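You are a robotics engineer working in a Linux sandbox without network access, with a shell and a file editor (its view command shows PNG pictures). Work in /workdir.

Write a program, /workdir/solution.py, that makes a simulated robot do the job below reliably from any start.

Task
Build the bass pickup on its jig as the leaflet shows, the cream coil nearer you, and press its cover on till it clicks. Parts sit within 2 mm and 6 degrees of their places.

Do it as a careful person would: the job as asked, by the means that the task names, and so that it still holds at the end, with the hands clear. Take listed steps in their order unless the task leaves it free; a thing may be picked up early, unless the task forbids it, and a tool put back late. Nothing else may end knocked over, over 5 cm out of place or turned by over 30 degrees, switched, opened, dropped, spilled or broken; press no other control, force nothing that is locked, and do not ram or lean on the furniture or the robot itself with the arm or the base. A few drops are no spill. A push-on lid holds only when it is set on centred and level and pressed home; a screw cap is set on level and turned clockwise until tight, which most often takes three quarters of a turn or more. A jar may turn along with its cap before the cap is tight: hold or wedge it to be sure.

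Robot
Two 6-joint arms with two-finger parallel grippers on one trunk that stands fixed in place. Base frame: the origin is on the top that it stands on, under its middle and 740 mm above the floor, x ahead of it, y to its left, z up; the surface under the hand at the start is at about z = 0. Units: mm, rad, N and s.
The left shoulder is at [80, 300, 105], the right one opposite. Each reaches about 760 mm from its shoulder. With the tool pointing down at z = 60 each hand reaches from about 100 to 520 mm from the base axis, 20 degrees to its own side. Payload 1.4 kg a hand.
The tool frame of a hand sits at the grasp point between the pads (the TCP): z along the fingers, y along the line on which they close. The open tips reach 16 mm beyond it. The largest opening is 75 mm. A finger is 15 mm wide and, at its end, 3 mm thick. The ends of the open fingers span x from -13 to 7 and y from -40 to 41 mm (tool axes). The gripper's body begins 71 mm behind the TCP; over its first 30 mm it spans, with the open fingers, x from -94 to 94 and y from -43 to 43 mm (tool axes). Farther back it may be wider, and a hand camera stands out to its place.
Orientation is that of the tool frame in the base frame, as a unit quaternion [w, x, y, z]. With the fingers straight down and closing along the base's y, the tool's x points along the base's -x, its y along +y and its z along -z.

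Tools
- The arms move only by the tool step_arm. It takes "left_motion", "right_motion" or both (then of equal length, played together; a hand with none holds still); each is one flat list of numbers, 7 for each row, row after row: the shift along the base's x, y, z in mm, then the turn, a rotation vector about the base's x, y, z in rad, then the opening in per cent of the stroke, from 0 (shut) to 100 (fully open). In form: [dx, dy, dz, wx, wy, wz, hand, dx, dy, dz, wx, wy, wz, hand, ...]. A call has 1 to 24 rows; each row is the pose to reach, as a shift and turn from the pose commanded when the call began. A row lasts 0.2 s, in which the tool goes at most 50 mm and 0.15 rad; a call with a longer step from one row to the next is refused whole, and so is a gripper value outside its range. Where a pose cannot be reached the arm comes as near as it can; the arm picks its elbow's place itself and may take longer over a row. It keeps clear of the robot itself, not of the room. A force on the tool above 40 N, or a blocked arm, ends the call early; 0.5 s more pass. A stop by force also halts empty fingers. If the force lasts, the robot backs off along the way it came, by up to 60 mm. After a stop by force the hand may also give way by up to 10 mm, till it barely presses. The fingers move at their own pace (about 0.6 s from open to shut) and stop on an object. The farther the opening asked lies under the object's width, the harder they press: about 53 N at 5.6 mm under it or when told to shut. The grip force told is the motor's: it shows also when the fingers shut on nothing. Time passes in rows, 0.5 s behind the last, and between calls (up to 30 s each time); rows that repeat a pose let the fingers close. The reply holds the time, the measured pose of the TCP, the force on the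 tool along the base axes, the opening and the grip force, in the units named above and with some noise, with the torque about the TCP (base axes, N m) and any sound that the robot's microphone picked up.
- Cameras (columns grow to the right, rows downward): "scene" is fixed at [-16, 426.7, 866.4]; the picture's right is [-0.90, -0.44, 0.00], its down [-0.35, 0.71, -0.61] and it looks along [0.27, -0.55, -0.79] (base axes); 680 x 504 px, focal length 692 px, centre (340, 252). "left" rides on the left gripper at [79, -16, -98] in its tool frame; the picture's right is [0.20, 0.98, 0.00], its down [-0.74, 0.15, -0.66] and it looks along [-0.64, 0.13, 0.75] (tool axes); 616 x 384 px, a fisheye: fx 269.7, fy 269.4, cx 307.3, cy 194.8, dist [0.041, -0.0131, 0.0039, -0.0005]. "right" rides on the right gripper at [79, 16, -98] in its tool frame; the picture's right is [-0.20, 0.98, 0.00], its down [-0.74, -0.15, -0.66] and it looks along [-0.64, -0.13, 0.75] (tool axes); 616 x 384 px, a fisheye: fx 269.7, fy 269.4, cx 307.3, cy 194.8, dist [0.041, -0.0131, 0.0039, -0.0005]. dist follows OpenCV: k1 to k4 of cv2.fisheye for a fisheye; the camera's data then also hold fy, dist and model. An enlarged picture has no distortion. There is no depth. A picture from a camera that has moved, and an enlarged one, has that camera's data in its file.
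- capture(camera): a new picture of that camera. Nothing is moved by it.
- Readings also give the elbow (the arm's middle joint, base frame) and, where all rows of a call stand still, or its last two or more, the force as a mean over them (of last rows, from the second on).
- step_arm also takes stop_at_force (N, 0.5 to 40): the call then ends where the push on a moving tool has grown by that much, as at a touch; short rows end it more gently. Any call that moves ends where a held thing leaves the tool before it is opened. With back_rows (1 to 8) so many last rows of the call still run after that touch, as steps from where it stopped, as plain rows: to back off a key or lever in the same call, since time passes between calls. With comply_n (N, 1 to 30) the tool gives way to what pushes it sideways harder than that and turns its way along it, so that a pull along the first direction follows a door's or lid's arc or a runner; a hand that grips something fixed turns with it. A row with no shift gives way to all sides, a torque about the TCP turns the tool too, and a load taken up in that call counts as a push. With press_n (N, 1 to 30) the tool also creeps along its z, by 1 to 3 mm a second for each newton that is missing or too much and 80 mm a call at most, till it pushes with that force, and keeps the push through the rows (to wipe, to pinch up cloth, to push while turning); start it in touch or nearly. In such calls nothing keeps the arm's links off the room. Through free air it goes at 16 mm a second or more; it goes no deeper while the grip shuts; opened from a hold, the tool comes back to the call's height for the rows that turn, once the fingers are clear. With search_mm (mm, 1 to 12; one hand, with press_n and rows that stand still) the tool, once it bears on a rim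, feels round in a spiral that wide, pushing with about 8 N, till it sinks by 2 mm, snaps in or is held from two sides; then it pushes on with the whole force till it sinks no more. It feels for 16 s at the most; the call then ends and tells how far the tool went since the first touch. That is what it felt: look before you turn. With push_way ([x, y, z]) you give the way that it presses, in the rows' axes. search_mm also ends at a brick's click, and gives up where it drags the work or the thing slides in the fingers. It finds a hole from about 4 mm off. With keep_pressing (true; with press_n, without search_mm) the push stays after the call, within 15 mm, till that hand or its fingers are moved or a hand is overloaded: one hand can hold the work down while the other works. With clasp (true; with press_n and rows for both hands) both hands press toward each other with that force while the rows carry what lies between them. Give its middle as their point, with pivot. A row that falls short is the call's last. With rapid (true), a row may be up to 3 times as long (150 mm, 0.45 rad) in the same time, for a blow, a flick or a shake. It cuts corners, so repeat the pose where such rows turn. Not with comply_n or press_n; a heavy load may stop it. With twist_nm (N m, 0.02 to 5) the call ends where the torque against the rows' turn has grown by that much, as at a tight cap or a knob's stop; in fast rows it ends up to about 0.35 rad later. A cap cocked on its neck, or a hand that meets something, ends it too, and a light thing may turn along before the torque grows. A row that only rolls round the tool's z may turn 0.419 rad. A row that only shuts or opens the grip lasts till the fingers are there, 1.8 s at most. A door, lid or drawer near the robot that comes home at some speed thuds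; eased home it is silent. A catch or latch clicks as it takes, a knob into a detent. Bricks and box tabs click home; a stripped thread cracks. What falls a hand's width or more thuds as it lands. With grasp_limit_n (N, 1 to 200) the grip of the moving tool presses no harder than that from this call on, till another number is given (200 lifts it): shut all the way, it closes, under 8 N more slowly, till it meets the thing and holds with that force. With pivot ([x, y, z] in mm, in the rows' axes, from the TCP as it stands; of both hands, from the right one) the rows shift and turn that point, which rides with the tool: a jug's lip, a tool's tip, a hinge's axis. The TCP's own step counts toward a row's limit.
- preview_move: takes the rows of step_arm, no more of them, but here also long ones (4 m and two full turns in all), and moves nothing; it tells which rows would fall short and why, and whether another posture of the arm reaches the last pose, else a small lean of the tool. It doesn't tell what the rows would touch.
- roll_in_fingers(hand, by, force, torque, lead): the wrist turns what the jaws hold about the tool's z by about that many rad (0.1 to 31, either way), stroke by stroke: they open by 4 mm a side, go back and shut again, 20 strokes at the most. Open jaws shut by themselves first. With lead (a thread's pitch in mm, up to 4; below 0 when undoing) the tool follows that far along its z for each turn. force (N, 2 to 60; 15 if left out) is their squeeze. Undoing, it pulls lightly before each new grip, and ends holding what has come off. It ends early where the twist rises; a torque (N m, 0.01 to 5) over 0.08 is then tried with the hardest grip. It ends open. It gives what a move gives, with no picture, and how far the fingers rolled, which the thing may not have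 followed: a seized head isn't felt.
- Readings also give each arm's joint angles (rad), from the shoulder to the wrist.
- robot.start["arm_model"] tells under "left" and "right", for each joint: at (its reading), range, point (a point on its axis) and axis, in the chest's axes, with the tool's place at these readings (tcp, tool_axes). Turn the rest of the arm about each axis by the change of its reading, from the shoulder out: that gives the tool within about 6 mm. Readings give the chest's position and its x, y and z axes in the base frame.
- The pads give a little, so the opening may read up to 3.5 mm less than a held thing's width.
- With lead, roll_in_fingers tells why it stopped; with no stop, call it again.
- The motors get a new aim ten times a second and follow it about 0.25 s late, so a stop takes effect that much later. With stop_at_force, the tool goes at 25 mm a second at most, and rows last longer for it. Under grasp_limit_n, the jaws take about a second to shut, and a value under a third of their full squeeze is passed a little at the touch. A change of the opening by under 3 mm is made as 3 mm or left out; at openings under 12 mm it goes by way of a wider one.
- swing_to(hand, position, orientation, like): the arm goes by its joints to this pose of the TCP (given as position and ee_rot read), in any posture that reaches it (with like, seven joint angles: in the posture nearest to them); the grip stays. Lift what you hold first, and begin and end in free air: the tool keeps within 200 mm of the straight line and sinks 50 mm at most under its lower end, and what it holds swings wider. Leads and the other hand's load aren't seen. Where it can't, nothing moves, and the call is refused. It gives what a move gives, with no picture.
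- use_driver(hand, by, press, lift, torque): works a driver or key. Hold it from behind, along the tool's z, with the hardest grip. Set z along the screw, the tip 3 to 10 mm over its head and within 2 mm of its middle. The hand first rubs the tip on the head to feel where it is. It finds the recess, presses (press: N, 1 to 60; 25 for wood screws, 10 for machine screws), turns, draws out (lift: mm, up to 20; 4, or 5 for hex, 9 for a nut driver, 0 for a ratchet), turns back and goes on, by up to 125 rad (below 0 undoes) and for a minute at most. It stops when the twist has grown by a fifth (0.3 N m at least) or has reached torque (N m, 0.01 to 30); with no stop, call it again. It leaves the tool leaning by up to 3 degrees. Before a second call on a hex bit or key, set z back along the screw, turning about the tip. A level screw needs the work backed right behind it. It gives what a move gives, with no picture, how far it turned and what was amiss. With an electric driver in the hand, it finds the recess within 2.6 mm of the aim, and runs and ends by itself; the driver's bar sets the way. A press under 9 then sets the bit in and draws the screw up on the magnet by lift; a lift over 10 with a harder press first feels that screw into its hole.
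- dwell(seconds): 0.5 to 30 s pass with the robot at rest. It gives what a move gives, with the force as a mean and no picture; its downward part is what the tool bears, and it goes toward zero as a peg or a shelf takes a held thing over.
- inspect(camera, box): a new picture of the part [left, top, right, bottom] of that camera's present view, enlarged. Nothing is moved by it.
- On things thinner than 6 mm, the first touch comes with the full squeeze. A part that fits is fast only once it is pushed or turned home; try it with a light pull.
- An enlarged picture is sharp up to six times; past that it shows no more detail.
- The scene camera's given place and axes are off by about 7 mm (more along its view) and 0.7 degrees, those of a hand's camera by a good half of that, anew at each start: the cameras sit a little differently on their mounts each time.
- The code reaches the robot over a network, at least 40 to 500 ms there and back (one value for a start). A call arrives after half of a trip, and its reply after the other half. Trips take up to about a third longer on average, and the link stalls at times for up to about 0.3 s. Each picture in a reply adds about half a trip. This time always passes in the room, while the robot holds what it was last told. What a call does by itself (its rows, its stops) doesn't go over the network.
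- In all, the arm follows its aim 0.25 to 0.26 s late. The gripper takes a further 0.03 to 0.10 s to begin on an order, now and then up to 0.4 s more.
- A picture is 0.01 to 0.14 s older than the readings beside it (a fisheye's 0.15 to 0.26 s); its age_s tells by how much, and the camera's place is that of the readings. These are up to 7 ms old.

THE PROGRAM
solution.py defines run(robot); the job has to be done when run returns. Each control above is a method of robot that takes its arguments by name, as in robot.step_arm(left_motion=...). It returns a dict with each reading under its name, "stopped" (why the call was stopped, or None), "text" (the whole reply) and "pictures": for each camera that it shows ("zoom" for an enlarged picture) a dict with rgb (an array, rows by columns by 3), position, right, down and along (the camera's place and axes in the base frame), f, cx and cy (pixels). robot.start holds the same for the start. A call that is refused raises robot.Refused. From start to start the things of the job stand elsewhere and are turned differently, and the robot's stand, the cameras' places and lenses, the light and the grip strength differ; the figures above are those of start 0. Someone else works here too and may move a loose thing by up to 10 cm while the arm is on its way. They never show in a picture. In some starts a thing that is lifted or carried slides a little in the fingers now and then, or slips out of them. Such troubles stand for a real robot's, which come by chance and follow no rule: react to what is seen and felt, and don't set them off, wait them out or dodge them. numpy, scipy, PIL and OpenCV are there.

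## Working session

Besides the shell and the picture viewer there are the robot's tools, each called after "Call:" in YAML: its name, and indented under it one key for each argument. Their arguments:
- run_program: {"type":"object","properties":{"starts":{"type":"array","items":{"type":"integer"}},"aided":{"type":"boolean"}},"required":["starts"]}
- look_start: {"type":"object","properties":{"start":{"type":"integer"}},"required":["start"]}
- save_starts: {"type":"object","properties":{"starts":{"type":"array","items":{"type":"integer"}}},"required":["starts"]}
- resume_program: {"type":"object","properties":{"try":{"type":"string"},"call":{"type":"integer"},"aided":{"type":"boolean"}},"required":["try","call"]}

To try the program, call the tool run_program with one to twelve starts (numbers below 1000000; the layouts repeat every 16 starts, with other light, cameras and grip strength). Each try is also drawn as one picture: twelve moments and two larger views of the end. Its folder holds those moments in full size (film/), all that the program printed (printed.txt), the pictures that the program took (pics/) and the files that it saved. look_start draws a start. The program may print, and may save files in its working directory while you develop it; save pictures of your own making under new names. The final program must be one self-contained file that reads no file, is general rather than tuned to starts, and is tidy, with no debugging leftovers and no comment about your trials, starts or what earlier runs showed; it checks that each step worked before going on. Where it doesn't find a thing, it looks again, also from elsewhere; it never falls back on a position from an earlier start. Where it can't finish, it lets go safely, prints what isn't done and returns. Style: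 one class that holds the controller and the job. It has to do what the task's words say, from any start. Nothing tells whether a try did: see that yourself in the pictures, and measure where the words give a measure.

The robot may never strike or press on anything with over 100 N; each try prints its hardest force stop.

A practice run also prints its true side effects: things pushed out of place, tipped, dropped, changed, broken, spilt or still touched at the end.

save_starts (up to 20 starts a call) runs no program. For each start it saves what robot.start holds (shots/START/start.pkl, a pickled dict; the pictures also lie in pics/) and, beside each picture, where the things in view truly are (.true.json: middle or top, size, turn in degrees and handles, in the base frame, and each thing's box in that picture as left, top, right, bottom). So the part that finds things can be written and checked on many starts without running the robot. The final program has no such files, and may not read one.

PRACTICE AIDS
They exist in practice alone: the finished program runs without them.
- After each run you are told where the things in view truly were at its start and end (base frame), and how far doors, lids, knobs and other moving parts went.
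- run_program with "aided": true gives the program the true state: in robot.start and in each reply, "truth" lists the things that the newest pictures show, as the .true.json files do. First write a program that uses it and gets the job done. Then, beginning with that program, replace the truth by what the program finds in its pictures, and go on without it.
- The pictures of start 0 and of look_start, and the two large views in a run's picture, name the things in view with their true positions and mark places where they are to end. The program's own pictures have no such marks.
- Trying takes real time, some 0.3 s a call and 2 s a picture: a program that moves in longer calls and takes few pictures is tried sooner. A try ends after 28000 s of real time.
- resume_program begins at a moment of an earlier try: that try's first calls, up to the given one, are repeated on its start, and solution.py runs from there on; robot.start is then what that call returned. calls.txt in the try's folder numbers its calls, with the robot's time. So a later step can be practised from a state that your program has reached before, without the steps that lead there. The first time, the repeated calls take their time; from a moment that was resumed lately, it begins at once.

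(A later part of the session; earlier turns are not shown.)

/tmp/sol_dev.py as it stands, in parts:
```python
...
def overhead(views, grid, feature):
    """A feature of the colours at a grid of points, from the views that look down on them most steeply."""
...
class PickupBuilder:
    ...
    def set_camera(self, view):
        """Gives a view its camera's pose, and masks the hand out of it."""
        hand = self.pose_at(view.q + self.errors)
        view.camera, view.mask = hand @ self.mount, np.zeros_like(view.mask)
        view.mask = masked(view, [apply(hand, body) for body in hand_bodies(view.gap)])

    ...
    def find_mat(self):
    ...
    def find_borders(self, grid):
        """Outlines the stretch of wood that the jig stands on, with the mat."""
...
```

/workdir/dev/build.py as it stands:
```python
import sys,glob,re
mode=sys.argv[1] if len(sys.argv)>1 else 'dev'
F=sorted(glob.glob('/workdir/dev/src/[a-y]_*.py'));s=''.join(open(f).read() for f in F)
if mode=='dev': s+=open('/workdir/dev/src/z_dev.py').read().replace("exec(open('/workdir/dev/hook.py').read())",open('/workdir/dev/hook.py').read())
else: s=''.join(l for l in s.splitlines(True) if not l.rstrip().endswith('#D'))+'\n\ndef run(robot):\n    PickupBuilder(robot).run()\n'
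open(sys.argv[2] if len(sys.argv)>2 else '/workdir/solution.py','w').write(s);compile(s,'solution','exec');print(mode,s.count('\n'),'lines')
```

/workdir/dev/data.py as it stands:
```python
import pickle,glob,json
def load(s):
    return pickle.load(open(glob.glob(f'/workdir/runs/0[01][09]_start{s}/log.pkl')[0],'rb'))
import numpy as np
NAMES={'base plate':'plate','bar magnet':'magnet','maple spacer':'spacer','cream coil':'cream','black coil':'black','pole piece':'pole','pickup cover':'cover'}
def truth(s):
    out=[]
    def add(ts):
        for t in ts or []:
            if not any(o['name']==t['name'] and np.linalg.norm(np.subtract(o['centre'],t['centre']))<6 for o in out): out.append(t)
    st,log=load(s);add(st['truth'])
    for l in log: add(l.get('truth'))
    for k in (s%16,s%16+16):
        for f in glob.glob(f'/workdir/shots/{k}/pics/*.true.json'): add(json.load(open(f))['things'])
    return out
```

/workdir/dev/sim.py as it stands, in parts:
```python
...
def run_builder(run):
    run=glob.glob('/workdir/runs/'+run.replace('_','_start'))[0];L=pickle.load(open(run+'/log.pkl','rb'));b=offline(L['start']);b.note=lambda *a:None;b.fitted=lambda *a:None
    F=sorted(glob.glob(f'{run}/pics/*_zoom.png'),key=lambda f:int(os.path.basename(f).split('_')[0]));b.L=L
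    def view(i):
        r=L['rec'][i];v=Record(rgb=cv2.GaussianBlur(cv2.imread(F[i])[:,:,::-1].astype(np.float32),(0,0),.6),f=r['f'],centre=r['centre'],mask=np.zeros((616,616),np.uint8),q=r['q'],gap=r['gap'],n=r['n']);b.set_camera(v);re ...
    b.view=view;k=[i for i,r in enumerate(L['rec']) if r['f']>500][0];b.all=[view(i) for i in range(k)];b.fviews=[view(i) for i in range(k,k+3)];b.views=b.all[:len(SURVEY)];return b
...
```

View /workdir/runs/025_start103/film.png

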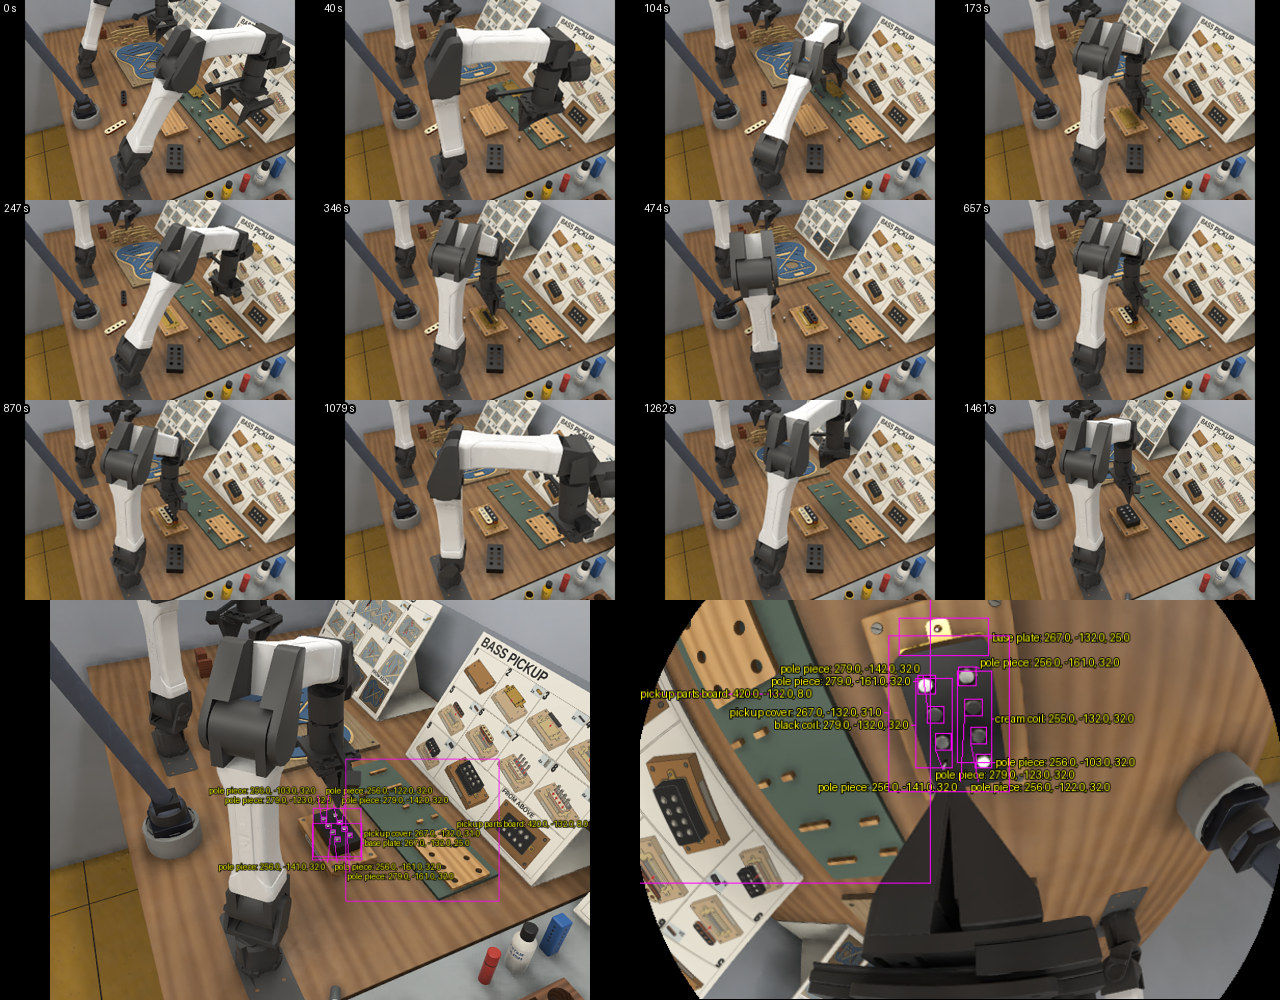

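View /workdir/runs/025_start127/film.png

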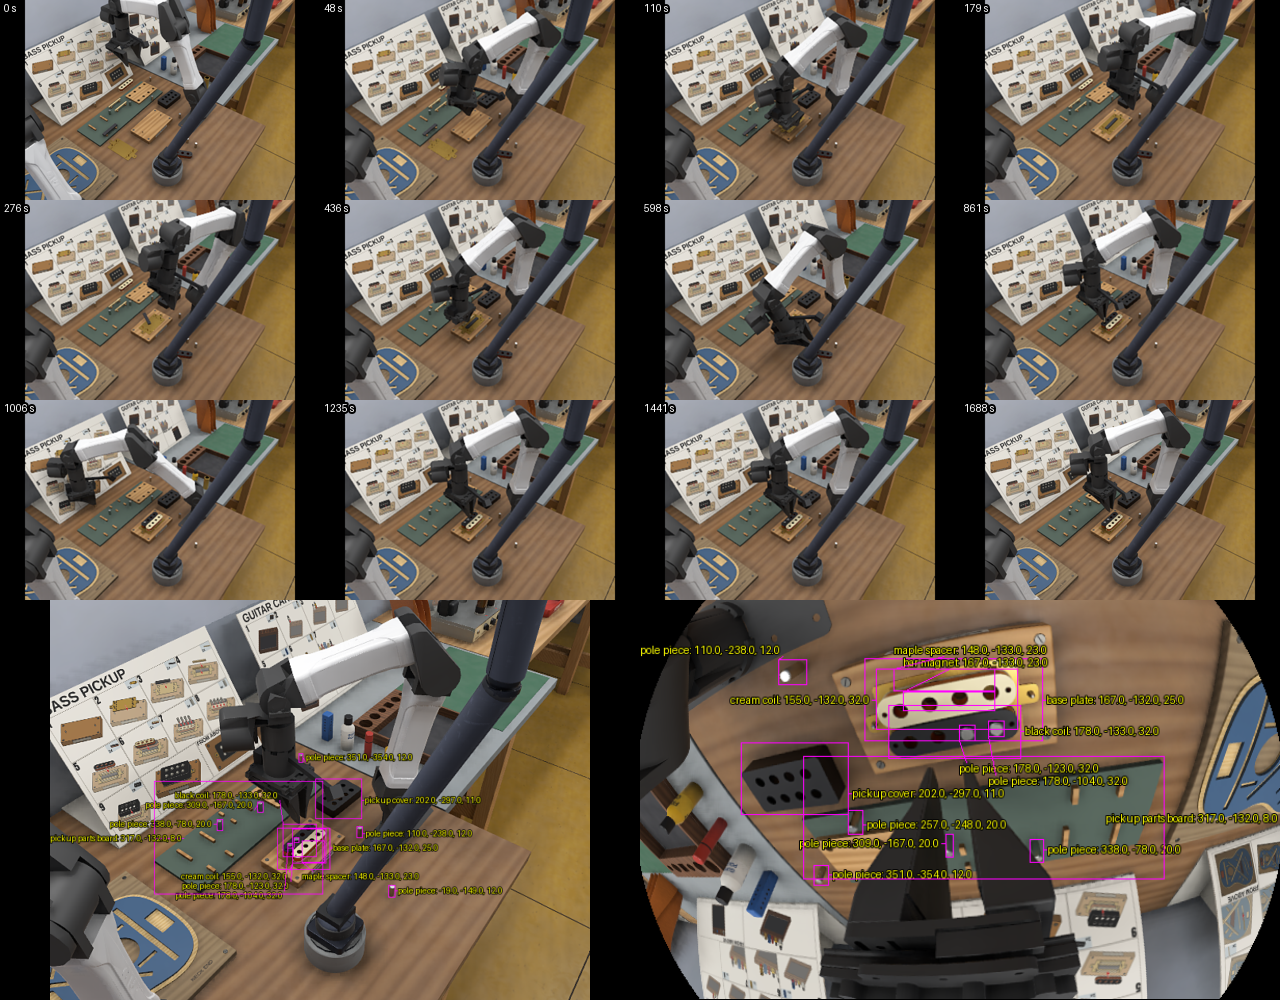

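```bash
cd /workdir && cat > dev/bord.py <<'E'
exec(open('/workdir/dev/sim.py').read())
ims=[]
for run in sys.argv[1:]:
    b=run_builder(run);L=b.L;b.errors,b.mount,b.wood=L['errors'],L['mount'],L['wood']
    for v in b.views: b.set_camera(v)
    grid=b.grid(1)
    im=np.stack([overhead(b.views,grid,lambda rgb:np.ascontiguousarray(rgb[...,k]))[0] for k in(2,1,0)],-1).clip(0,255).astype(np.uint8)
    b.find_mat();b.find_borders(grid)
    c,depth=b.borders;im[np.abs(depth)<1.2]=(0,0,255)
    ims.append(im[::-1,:].copy())
cv2.imwrite('/workdir/v/s.png',cv2.resize(np.hstack(ims),None,fx=.75,fy=.75,interpolation=cv2.INTER_AREA))
E
python3 dev/bord.py 025_103 025_127 025_105
```

```text
(no output)
```

View /workdir/v/s.png

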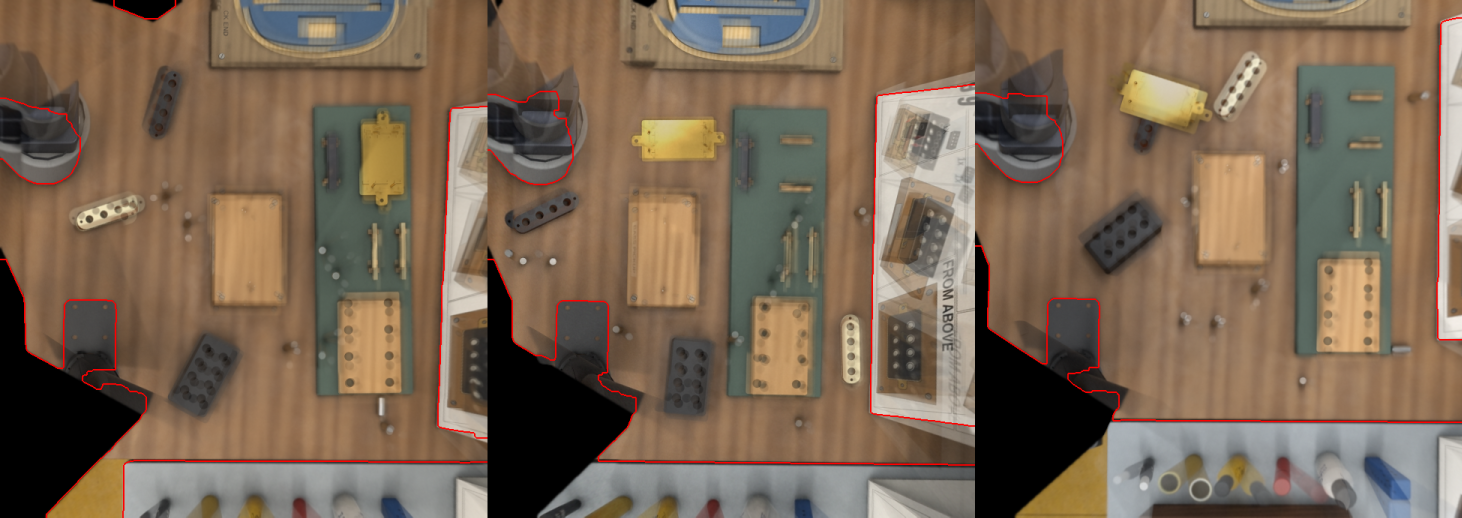

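```bash
cd /workdir && grep -v "  fit\|  touch\|held\|aim\|grasp \[\|preview\|!!\|down" runs/025_start127/notes.txt | cut -c1-150 | sed -n '/^1030/,$p' | head -50; grep preview runs/025_start127/notes.txt | awk '$1>1130 && $1<1500' | cut -c1-190 | sed 's/right hand would fall short: //' | awk 'NR%12==1' | head -30
```

```text
1030 == pole [421.55 -84.19  -0.01] 0.02 915.60
1031 plan 2.10 0.02 30.00 25.50 3.25
1033 track 0.90
1035 track 0.92
1040 == pole [421.83 -84.42   0.03] 0.00 930.50
1041 plan 2.10 0.00 15.00 25.50 3.25
1043 track 0.83
1045 track 0.94
1050 == pole [421.22 -84.4   -0.01] 0.00 944.90
1051 plan 2.10 0.00 -30.00 25.50 3.25
1053 track 0.95
1055 track 0.91
1060 == pole [421.43 -83.88  -0.04] 0.01 959.40
1061 plan 2.10 0.01 45.00 25.50 3.25
1063 track 0.87
1065 track 0.94
1070 == pole [421.24 -82.51   0.04] 0.00 974.90
1071 plan 2.10 0.00 -45.00 25.50 3.25
1073 track 0.89
1075 track 0.95
1080 == pole [421.96 -83.64  -0.07] 0.02 990.80
1081 plan 2.10 0.02 60.00 25.50 3.25
1083 track 0.81
1085 track 0.95
1089 grip 8.20 44.40
1097 at [-1.27 -0.84  2.71  2.04 -0.83  0.51] [0.6 1.2 4.5]
1097 HEIGHT 2.72 [0.6 1.2 4.5]
1100 SEAT [-0.02  0.    0.09 -0.   -0.01 -0.  ] 0.02 0.10 [0.98 0.77 0.76 0.66]
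1100 == pole [ 106.2 -240.1    0. ] 0.00 1038.70
1451 SETBACK no grasp of the pole is within reach
1451 == pole [ 106.2 -240.1    0. ] 0.00 1038.70
1802 SETBACK no grasp of the pole is within reach
1802 == pole [ 106.2 -240.1    0. ] 0.00 1038.70
2153 SETBACK no grasp of the pole is within reach
2153 == pole [ 106.2 -240.1    0. ] 0.00 1038.70
2504 SETBACK no grasp of the pole is within reach
2504 == pole [ 106.2 -240.1    0. ] 0.00 1038.70
2855 SETBACK no grasp of the pole is within reach
2855 == pole [ 106.2 -240.1    0. ] 0.00 1038.70
3206 SETBACK no grasp of the pole is within reach
3206 == pole [ 106.2 -240.1    0. ] 0.00 1038.70
3557 SETBACK no grasp of the pole is within reach
3557 == pole [ 106.2 -240.1    0. ] 0.00 1038.70
3908 SETBACK no grasp of the pole is within reach
3909 END t 1688.20
1131 preview row 7, 8, 9, 10, 11, 12, 13, 14 (row 7: the arm would meet the robot's body; short by 17.0 mm and 0.14 rad; no clear posture reaches the last
1143 preview row 5, 6, 7, 8, 9, 10, 11, 12, 13, 14 (row 5: the arm would meet the robot's body; short by 19.0 mm and 0.349 rad; no clear posture reaches t
1155 preview row 7, 8, 9, 10, 11, 12, 13, 14 (row 7: the arm would meet the robot's body; short by 5.0 mm and 0.017 rad; no clear posture reaches the last
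1167 preview row 7, 8, 9, 10, 11, 12, 13, 14 (row 7: the arm would meet the robot's body; short by 13.0 mm and 0.087 rad; no clear posture reaches the las
1179 preview row 4, 5, 6, 7, 8, 9, 10, 11, 12, 13, 14 (row 4: the arm would meet the robot's body; short by 19.0 mm and 0.349 rad; no clear posture reache
1191 preview row 5, 6, 7, 8, 9, 10, 11, 12, 13, 14 (row 5: the arm would meet the robot's body; short by 17.0 mm and 0.244 rad; no clear posture reaches t
1203 preview row 7, 8, 9, 10, 11, 12, 13, 14 (row 7: the arm would meet the robot's body; short by 5.0 mm and 0.017 rad; no clear posture reaches the last
1215 preview row 7, 8, 9, 10, 11, 12, 13, 14 (row 7: the arm would meet the robot's body; short by 14.0 mm and 0.14 rad; no clear posture reaches the last
1227 preview row 4, 5, 6, 7, 8, 9, 10, 11, 12, 13, 14 (row 4: the arm would meet the robot's body; short by 10.0 mm and 0.175 rad; no clear posture reache
1239 preview row 7, 8, 9, 10, 11, 12, 13, 14 (row 7: the arm would meet the robot's body; short by 5.0 mm and 0.017 rad; no clear posture reaches the last
1251 preview row 7, 8, 9, 10, 11, 12, 13, 14 (row 7: the arm would meet the robot's body; short by 13.0 mm and 0.087 rad; no clear posture reaches the las
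1263 preview row 4, 5, 6, 7, 8, 9, 10, 11, 12, 13, 14 (row 4: the arm would meet the robot's body; short by 19.0 mm and 0.349 rad; no clear posture reache
1275 preview row 4, 5, 6, 7, 8, 9, 10, 11, 12, 13, 14 (row 4: the arm would meet the robot's body; short by 15.0 mm and 0.175 rad; no clear posture reache
1287 preview row 4, 5, 6, 7, 8, 9, 10, 11, 12, 13, 14 (row 4: the arm would meet the robot's body; short by 10.0 mm and 0.175 rad; no clear posture reache
1299 preview row 7, 8, 9, 10, 11, 12, 13, 14 (row 7: the arm would meet the robot's body; short by 16.0 mm and 0.07 rad; no clear posture reaches the last
1311 preview row 7, 8, 9, 10, 11, 12, 13, 14 (row 7: the arm would meet the robot's body; short by 16.0 mm and 0.07 rad; no clear posture reaches the last
1323 preview row 4, 5, 6, 7, 8, 9, 10, 11, 12, 13, 14 (row 4: the arm would meet the robot's body; short by 15.0 mm and 0.262 rad; no clear posture reache
1335 preview row 6, 7, 8, 9, 10, 11, 12, 13, 14 (row 6: the arm would meet the robot's body; short by 8.0 mm and 0.087 rad; no clear posture reaches the l
1347 preview row 7, 8, 9, 10, 11, 12, 13, 14 (row 7: the arm would meet the robot's body; short by 9.0 mm and 0.087 rad; no clear posture reaches the last
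1359 preview row 4, 5, 6, 7, 8, 9, 10, 11, 12, 13, 14 (row 4: the arm would meet the robot's body; short by 22.0 mm and 0.297 rad; no clear posture reache
1371 preview row 7, 8, 9, 10, 11, 12, 13, 14 (row 7: the arm would meet the robot's body; short by 16.0 mm and 0.087 rad; no clear posture reaches the las
1383 preview row 4, 5, 6, 7, 8, 9, 10, 11, 12, 13, 14 (row 4: the arm would meet the robot's body; short by 18.0 mm and 0.297 rad; no clear posture reache
1395 preview row 4, 5, 6, 7, 8, 9, 10, 11, 12, 13, 14 (row 4: the arm would meet the robot's body; short by 20.0 mm and 0.192 rad; no clear posture reache
1407 preview row 3, 4, 5, 6, 7, 8, 9, 10, 11, 12, 13, 14 (row 3: the arm would meet the robot's body; short by 7.0 mm and 0.087 rad; no clear posture reac
1419 preview row 5, 6, 7, 8, 9, 10, 11, 12, 13, 14 (row 5: the arm would meet the robot's body; short by 6.0 mm and 0.052 rad; no clear posture reaches th
1431 preview row 7, 8, 9, 10, 11, 12, 13, 14 (row 7: the arm would meet the robot's body; short by 11.0 mm and 0.07 rad; no clear posture reaches the last
1443 preview row 6, 7, 8, 9, 10, 11, 12, 13, 14 (row 6: the arm would meet the robot's body; short by 12.0 mm and 0.192 rad; no clear posture reaches the 
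1455 preview row 7, 8, 9, 10, 11, 12, 13, 14 (row 7: the arm would meet the robot's body; short by 11.0 mm and 0.087 rad; no clear posture reaches the las
1467 preview row 7, 8, 9, 10, 11, 12, 13, 14 (row 7: the arm would meet the robot's body; short by 13.0 mm and 0.052 rad; no clear posture reaches the las
1479 preview row 4, 5, 6, 7, 8, 9, 10, 11, 12, 13, 14 (row 4: the arm would meet the robot's body; short by 17.0 mm and 0.297 rad; no clear posture reache
```

```bash
cd /workdir && grep -v "  fit\|  touch\|grasp \[\|found\| mat \|preview" runs/025_start105/notes.txt | cut -c1-170 | awk '/slipped/{n++} n>=2' | grep -v "aim\|down" | head -110
```

```text
290 SETBACK the pole slipped out of the fingers
290 == pole [217.  -65.8   0. ] 0.00 559.80
290 plan 3.71 0.00 0.00 25.50 3.25
292 track 0.43
292 SETBACK the pole is not where it was seen
292 == pole [ 365.  -307.8    0. ] 0.00 565.30
292 plan 2.10 0.00 45.00 25.50 3.25
294 track 0.81
296 track 0.93
300 grip 8.20 39.30
301 held 0.93 [ 0.1   0.06  0.01  0.02  0.05 -0.  ] [0.93 0.   0.  ]
304 held 0.86 [ 0.03 -0.02  0.01  0.13  0.04 -0.  ] [0.86 0.58 0.  ]
306 held 0.81 [ 0.02 -0.02  0.01  0.11  0.03  0.  ] [0.81 0.65 0.88]
308 !! None the right tool went since the first touch: [0.7, -0.3, 0.2]
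308 at [0.45 0.14 2.64 1.14 0.31 0.03] [-1.3 -0.1  2.9]
308 HEIGHT 2.64 [-1.3 -0.1  2.9]
311 SEAT [ 0.32 -0.04  1.44  0.03  0.18  0.  ] 0.32 1.46 [0.96 0.39 0.4  0.29]
319 jig 0.45
325 press 8 [1.03 0.29 0.22] [0.  1.  8.9]
327 FELT -0.17
328 == pole [ 302.  -185.8    0. ] 0.00 651.10
328 plan 2.10 0.00 -90.00 25.50 3.25
331 track 0.79
333 track 0.92
337 grip 8.20 38.60
338 held 0.97 [-2.18 -0.06 -0.    0.05 -0.02 -0.  ] [0.46 0.98 0.  ]
341 held 0.95 [-0.12 -0.04 -0.    0.07  0.03  0.  ] [0.95 0.   0.  ]
343 held 0.92 [ 0.    0.03 -0.    0.03  0.03 -0.  ] [0.92 0.47 0.  ]
345 !! None the right tool went since the first touch: [0.5, -0.5, -0.1]
345 at [-0.33 -0.59  2.81  0.87  0.3  -0.83] [1.5 2.1 5.7]
345 HEIGHT 2.81 [1.5 2.1 5.7]
348 SEAT [ 0.25 -0.04  1.01  0.03  0.15 -0.  ] 0.25 1.03 [0.68 0.51 0.35 0.38]
348 == pole [ 249.  -230.8    0. ] 0.00 702.30
348 plan 2.10 0.00 -105.00 25.50 3.25
350 track 0.76
352 track 0.93
356 grip 8.00 42.10
357 held 0.96 [ 0.73 -0.   -0.02 -0.01 -0.02 -0.  ] [0.91 0.96 0.  ]
360 held 0.98 [-0.13 -0.03 -0.01  0.11  0.05 -0.  ] [0.98 0.   0.  ]
362 held 0.95 [-0.03  0.01 -0.    0.08  0.04  0.  ] [0.95 0.   0.  ]
364 !! None the right tool went since the first touch: [0.5, -0.3, -0.1]
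364 at [0.22 0.08 2.28 1.14 0.38 0.07] [0.9 1.4 5.1]
364 HEIGHT 2.28 [0.9 1.4 5.1]
367 SEAT [ 0.07 -0.    0.36  0.    0.04 -0.  ] 0.07 0.36 [0.54 0.45 0.38 0.33]
374 jig 0.15
380 press 8 [-0.19  0.59  0.63] [-1.2 -0.4  7.8]
382 FELT -0.07
383 == pole [509.   68.2   0. ] 0.00 787.70
383 plan 10.73 32.00 0.00 25.50 6.50
385 track 0.41
385 SETBACK the pole is not where it was seen
385 == pole [ 481.   -265.8     4.75] 90.00 795.90
385 plan 24.63 35.00 -0.00 25.50 9.75
387 track 0.56
389 track 0.59
395 bench -0.04
396 grip 8.20 38.50
397 held 0.57 [ 1.71  0.01 -0.01 -0.08  0.01 -0.  ] [0.29 0.58 0.7 ]
402 held 0.88 [-1.27 -0.01  0.01  0.03  0.01 -0.  ] [0.38 0.88 0.  ]
404 held 0.96 [ 0.01 -0.02  0.01  0.02 -0.01  0.  ] [0.96 0.   0.  ]
406 !! None the right tool went since the first touch: [-3.6, 1.2, 0.0]
406 at [4.02 0.83 9.7  1.35 3.78 1.76] [ 6.9 -5.3  4.7]
406 HEIGHT 9.71 [ 6.9 -5.3  4.7]
409 SEAT [-0.26  0.03  0.13 -0.01 -0.16  0.  ] 0.26 0.14 [0.99 0.43 0.26 0.18]
434 poles 217,-65,12:0.57 509,67,12:0.44 343,-46,4:0.42 524,71,4:0.21 230,168,12:0.20 129,-348,12:0.17 579,171,12:0.14 -42,-217,12:0.14 9,-267,4:0.13 -17,-249,4:0.13 532,
434 == pole [217.  -65.8   0. ] 0.00 896.90
434 plan 3.96 10.00 0.00 25.50 4.33
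436 track 0.82
438 track 0.89
440 !! stopped in row 3 (right hand): the force on the tool changed by as much as was asked; the commanded pose now lies on the row's line, as far along as the tool got s
444 grip 8.20 39.70
445 held 0.72 [-0.43 -0.01 -0.1   0.07 -0.09  0.  ] [0.72 0.74 0.72]
448 held 0.69 [-0.04 -0.01 -0.01 -0.02 -0.04 -0.  ] [0.69 0.46 0.66]
450 held 0.97 [-1.27 -0.11  0.8   0.15  0.53 -0.  ] [0.75 0.46 0.97]
452 held 0.94 [-0.04 -0.03 -0.   -0.05  0.    0.  ] [0.94 0.   0.  ]
454 !! None the right tool went since the first touch: [-0.2, -0.2, -0.1]
454 at [-1.85  0.49  3.09  0.09 -0.25 -0.47] [-0.9 -2.2  5.7]
454 HEIGHT 3.09 [-0.9 -2.2  5.7]
457 SEAT [-0.03  0.02  0.47 -0.01 -0.01 -0.  ] 0.03 0.47 [0.44 0.3  0.4  0.35]
465 jig 0.87
471 press 8 [ 1.09 -0.09  0.16] [-0.4 -0.4  6.8]
473 FELT -0.48
474 == pole [509.   67.2   0. ] 0.00 998.40
474 plan 10.86 32.00 0.00 25.50 6.50
476 track 0.41
476 SETBACK the pole is not where it was seen
476 == pole [334.51 -55.29   4.75] 90.00 1005.70
476 plan 29.72 35.00 45.00 17.50 13
478 track 0.71
481 track 0.49
488 bench -0.05
489 grip 8.20 37.70
490 held 0.00 [0. 0. 0. 0. 0. 0.] [0. 0. 0.]
490 SETBACK the pole does not show in the fingers
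497 == pole [350.74 -35.73   5.54] 90.01 1041.30
498 plan 32.87 35.00 46.95 17.50 13
500 track 0.62
503 track 0.46
510 bench 0.54
511 grip 8.20 32.90
512 held 0.00 [0. 0. 0. 0. 0. 0.] [0. 0. 0.]
512 SETBACK the pole does not show in the fingers
519 == pole [350.84 -31.44   5.8 ] 90.75 1076.00
520 plan 33.01 35.00 46.43 17.50 13
522 track 0.73
525 track 0.44
525 SETBACK the pole is not where it was seen
549 poles 509,68,12:0.43 343,-39,4:0.43 525,72,4:0.20 232,169,12:0.18 130,-348,12:0.16 -41,-241,4:0.15 -42,-218,12:0.14 531,-203,12:0.13 400,-237,12:0.12 9,-267,4:0.12 -4
549 == pole [509.   68.2   0. ] 0.00 1125.50
549 plan 10.86 32.00 15.00 25.50 6.50
```

```bash
cd /workdir && grep -v "  fit\|  touch\|grasp \[\|found\| mat \|preview" runs/025_start105/notes.txt | cut -c1-190 | sed -n '/^549 == /,$p'; sed -n '/^27[0-9] == pole/,/slipped/p' runs/025_start105/notes.txt | grep -v "  fit" | cut -c1-150|tail; grep -B6 "slipped" runs/025_start127/notes.txt runs/025_start105/notes.txt | grep -v "  fit" | cut -c1-140
```

```text
549 == pole [509.   68.2   0. ] 0.00 1125.50
549 plan 10.86 32.00 15.00 25.50 6.50
551 track 0.51
553 track 0.52
555 down [ 4.42 -1.42  2.3 ] [-2.9 -3.8 -1.5]
556 down [-3.45  0.6  -2.61] [2.8 2.4 1.3]
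557 down [1.21 0.95 0.38] [ 0.  -0.5 -1. ]
558 down [ 0.54 -0.05  0.43] [2.2 2.4 1. ]
559 grip 8.20 40.60
560 held 0.52 [-0.14 -0.03 -0.07  0.05 -0.02 -0.  ] [0.52 0.55 0.65]
564 held 0.61 [ 2.86 -0.02 -0.    0.05  0.   -0.  ] [0.48 0.61 0.64]
564 aim [ 0.31  0.56 34.32 -0.52  0.19 -0.23] 0.72
566 held 0.64 [ 1.97  0.04 -0.   -0.07 -0.    0.  ] [0.37 0.67 0.54]
566 aim [ 2.14  1.09 24.04 -0.11 -0.23  0.77] 2.60
568 held 0.66 [ 1.79 -0.01  0.03  0.03  0.02  0.  ] [0.44 0.66 0.64]
568 aim [ 1.62  0.25 24.15  0.45  0.05 -0.07] 1.62
570 !! None the right tool went since the first touch: [-1.1, 0.7, -0.1]
570 at [ 1.78  0.5  14.28 -1.07 -2.3  -0.51] [1.7 1.1 4.7]
570 HEIGHT 14.27 [1.7 1.1 4.7]
573 SEAT [ 0.02  0.01 11.61  0.    0.   -0.  ] 0.02 11.61 [0.37 0.31 0.34 0.41]
580 jig 0.62
585 press 8 [  1.36  -0.4  -18.22] [0.4 0.9 9.5]
587 FELT 18.52
588 SETBACK the pole is not home
588 == pole [256.87 -90.7   31.71] 0.01 1224.90
588 plan 2.29 0.01 -0.27 25.50 3.25
590 track 0
590 SETBACK the pole is not where it was seen
590 == pole [334.51 -48.29   4.75] 90.00 1231.50
590 plan 37.81 35.00 45.00 17.50 13
592 track 0.49
595 track 0.51
597 down [ 0.67 -0.69  0.1 ] [ 0.2 -1.2  1.3]
600 bench 0.68
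601 grip 8.20 36.10
602 held 0.00 [0. 0. 0. 0. 0. 0.] [0. 0. 0.]
602 SETBACK the pole does not show in the fingers
609 == pole [351.41 -27.82   5.63] 90.75 1265.30
610 plan 56.57 35.00 44.00 17.50 13
612 track 0.64
615 track 0.09
615 SETBACK the pole is not where it was seen
617 END t 1276.80
280 track 0.88
282 track 0.84
284 down [1.   0.1  1.58] [-0.9 -0.9 -0.9]
285 down [ 0.16  0.3  -0.92] [1.1 1.4 0.8]
286 down [-0.13 -0.5  -0.22] [-0.4 -0.8 -0.9]
287 grip 8.20 41.40
287 grasp [-0.   -1.76  0.   -0.34  0.    0.27]
288 held 0.68 [-2.32  0.03 -0.02 -0.01 -0.03  0.  ] [0.55 0.7  0.77]
289 !! stopped in row 6 (right hand): the held thing left the tool; the commanded pose is now the measured one stopped in row 6 (right hand): the held
290 SETBACK the pole slipped out of the fingers
runs/025_start127/notes.txt-78 held 0.97 [ 0.45  0.04 -0.01 -0.01 -0.14 -0.2 ] [0.91 0.97 0.  ]
runs/025_start127/notes.txt-80 !! stopped in row 6 (right hand): the held thing left the tool; the commanded pose is now the measured one st
runs/025_start127/notes.txt:80 SETBACK the magnet slipped out of the fingers
--
runs/025_start127/notes.txt-120 held 0.92 [-1.9  -0.11  0.01  0.2   0.03  0.11] [0.82 0.92 0.  ]
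runs/025_start127/notes.txt-123 !! stopped in row 3 (right hand): the held thing left the tool; the commanded pose is now the measured one s
runs/025_start127/notes.txt-126   touch 1 24.40 [0.8 0.2 5.1]
runs/025_start127/notes.txt-126 jig 5.83
runs/025_start127/notes.txt:128 SETBACK the magnet slipped out of the fingers
--
runs/025_start105/notes.txt-50 held 0.98 [-0.61 -0.07  0.41  0.19  1.72 -0.23] [0.65 0.51 0.98]
runs/025_start105/notes.txt-52 !! stopped in row 8 (right hand): the held thing left the tool; the commanded pose is now the measured one st
runs/025_start105/notes.txt:52 SETBACK the plate slipped out of the fingers
--
runs/025_start105/notes.txt-288 held 0.68 [-2.32  0.03 -0.02 -0.01 -0.03  0.  ] [0.55 0.7  0.77]
runs/025_start105/notes.txt-289 !! stopped in row 6 (right hand): the held thing left the tool; the commanded pose is now the measured one s
runs/025_start105/notes.txt:290 SETBACK the pole slipped out of the fingers
```

```bash
cd /workdir && python3 dev/show.py 025_103 -s330 494 497 610 613 619 623 && cp v/s.png v/s1.png && python3 dev/show.py 025_105 -s330 385 389 397 481 490 503 && python3 -c "
import cv2,numpy as np
a,b=cv2.imread('/workdir/v/s1.png'),cv2.imread('/workdir/v/s.png');print(a.shape,b.shape);cv2.imwrite('/workdir/v/s.png',np.vstack([a,b]))"
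```

```text
(660, 1320, 3) (660, 1320, 3)
```

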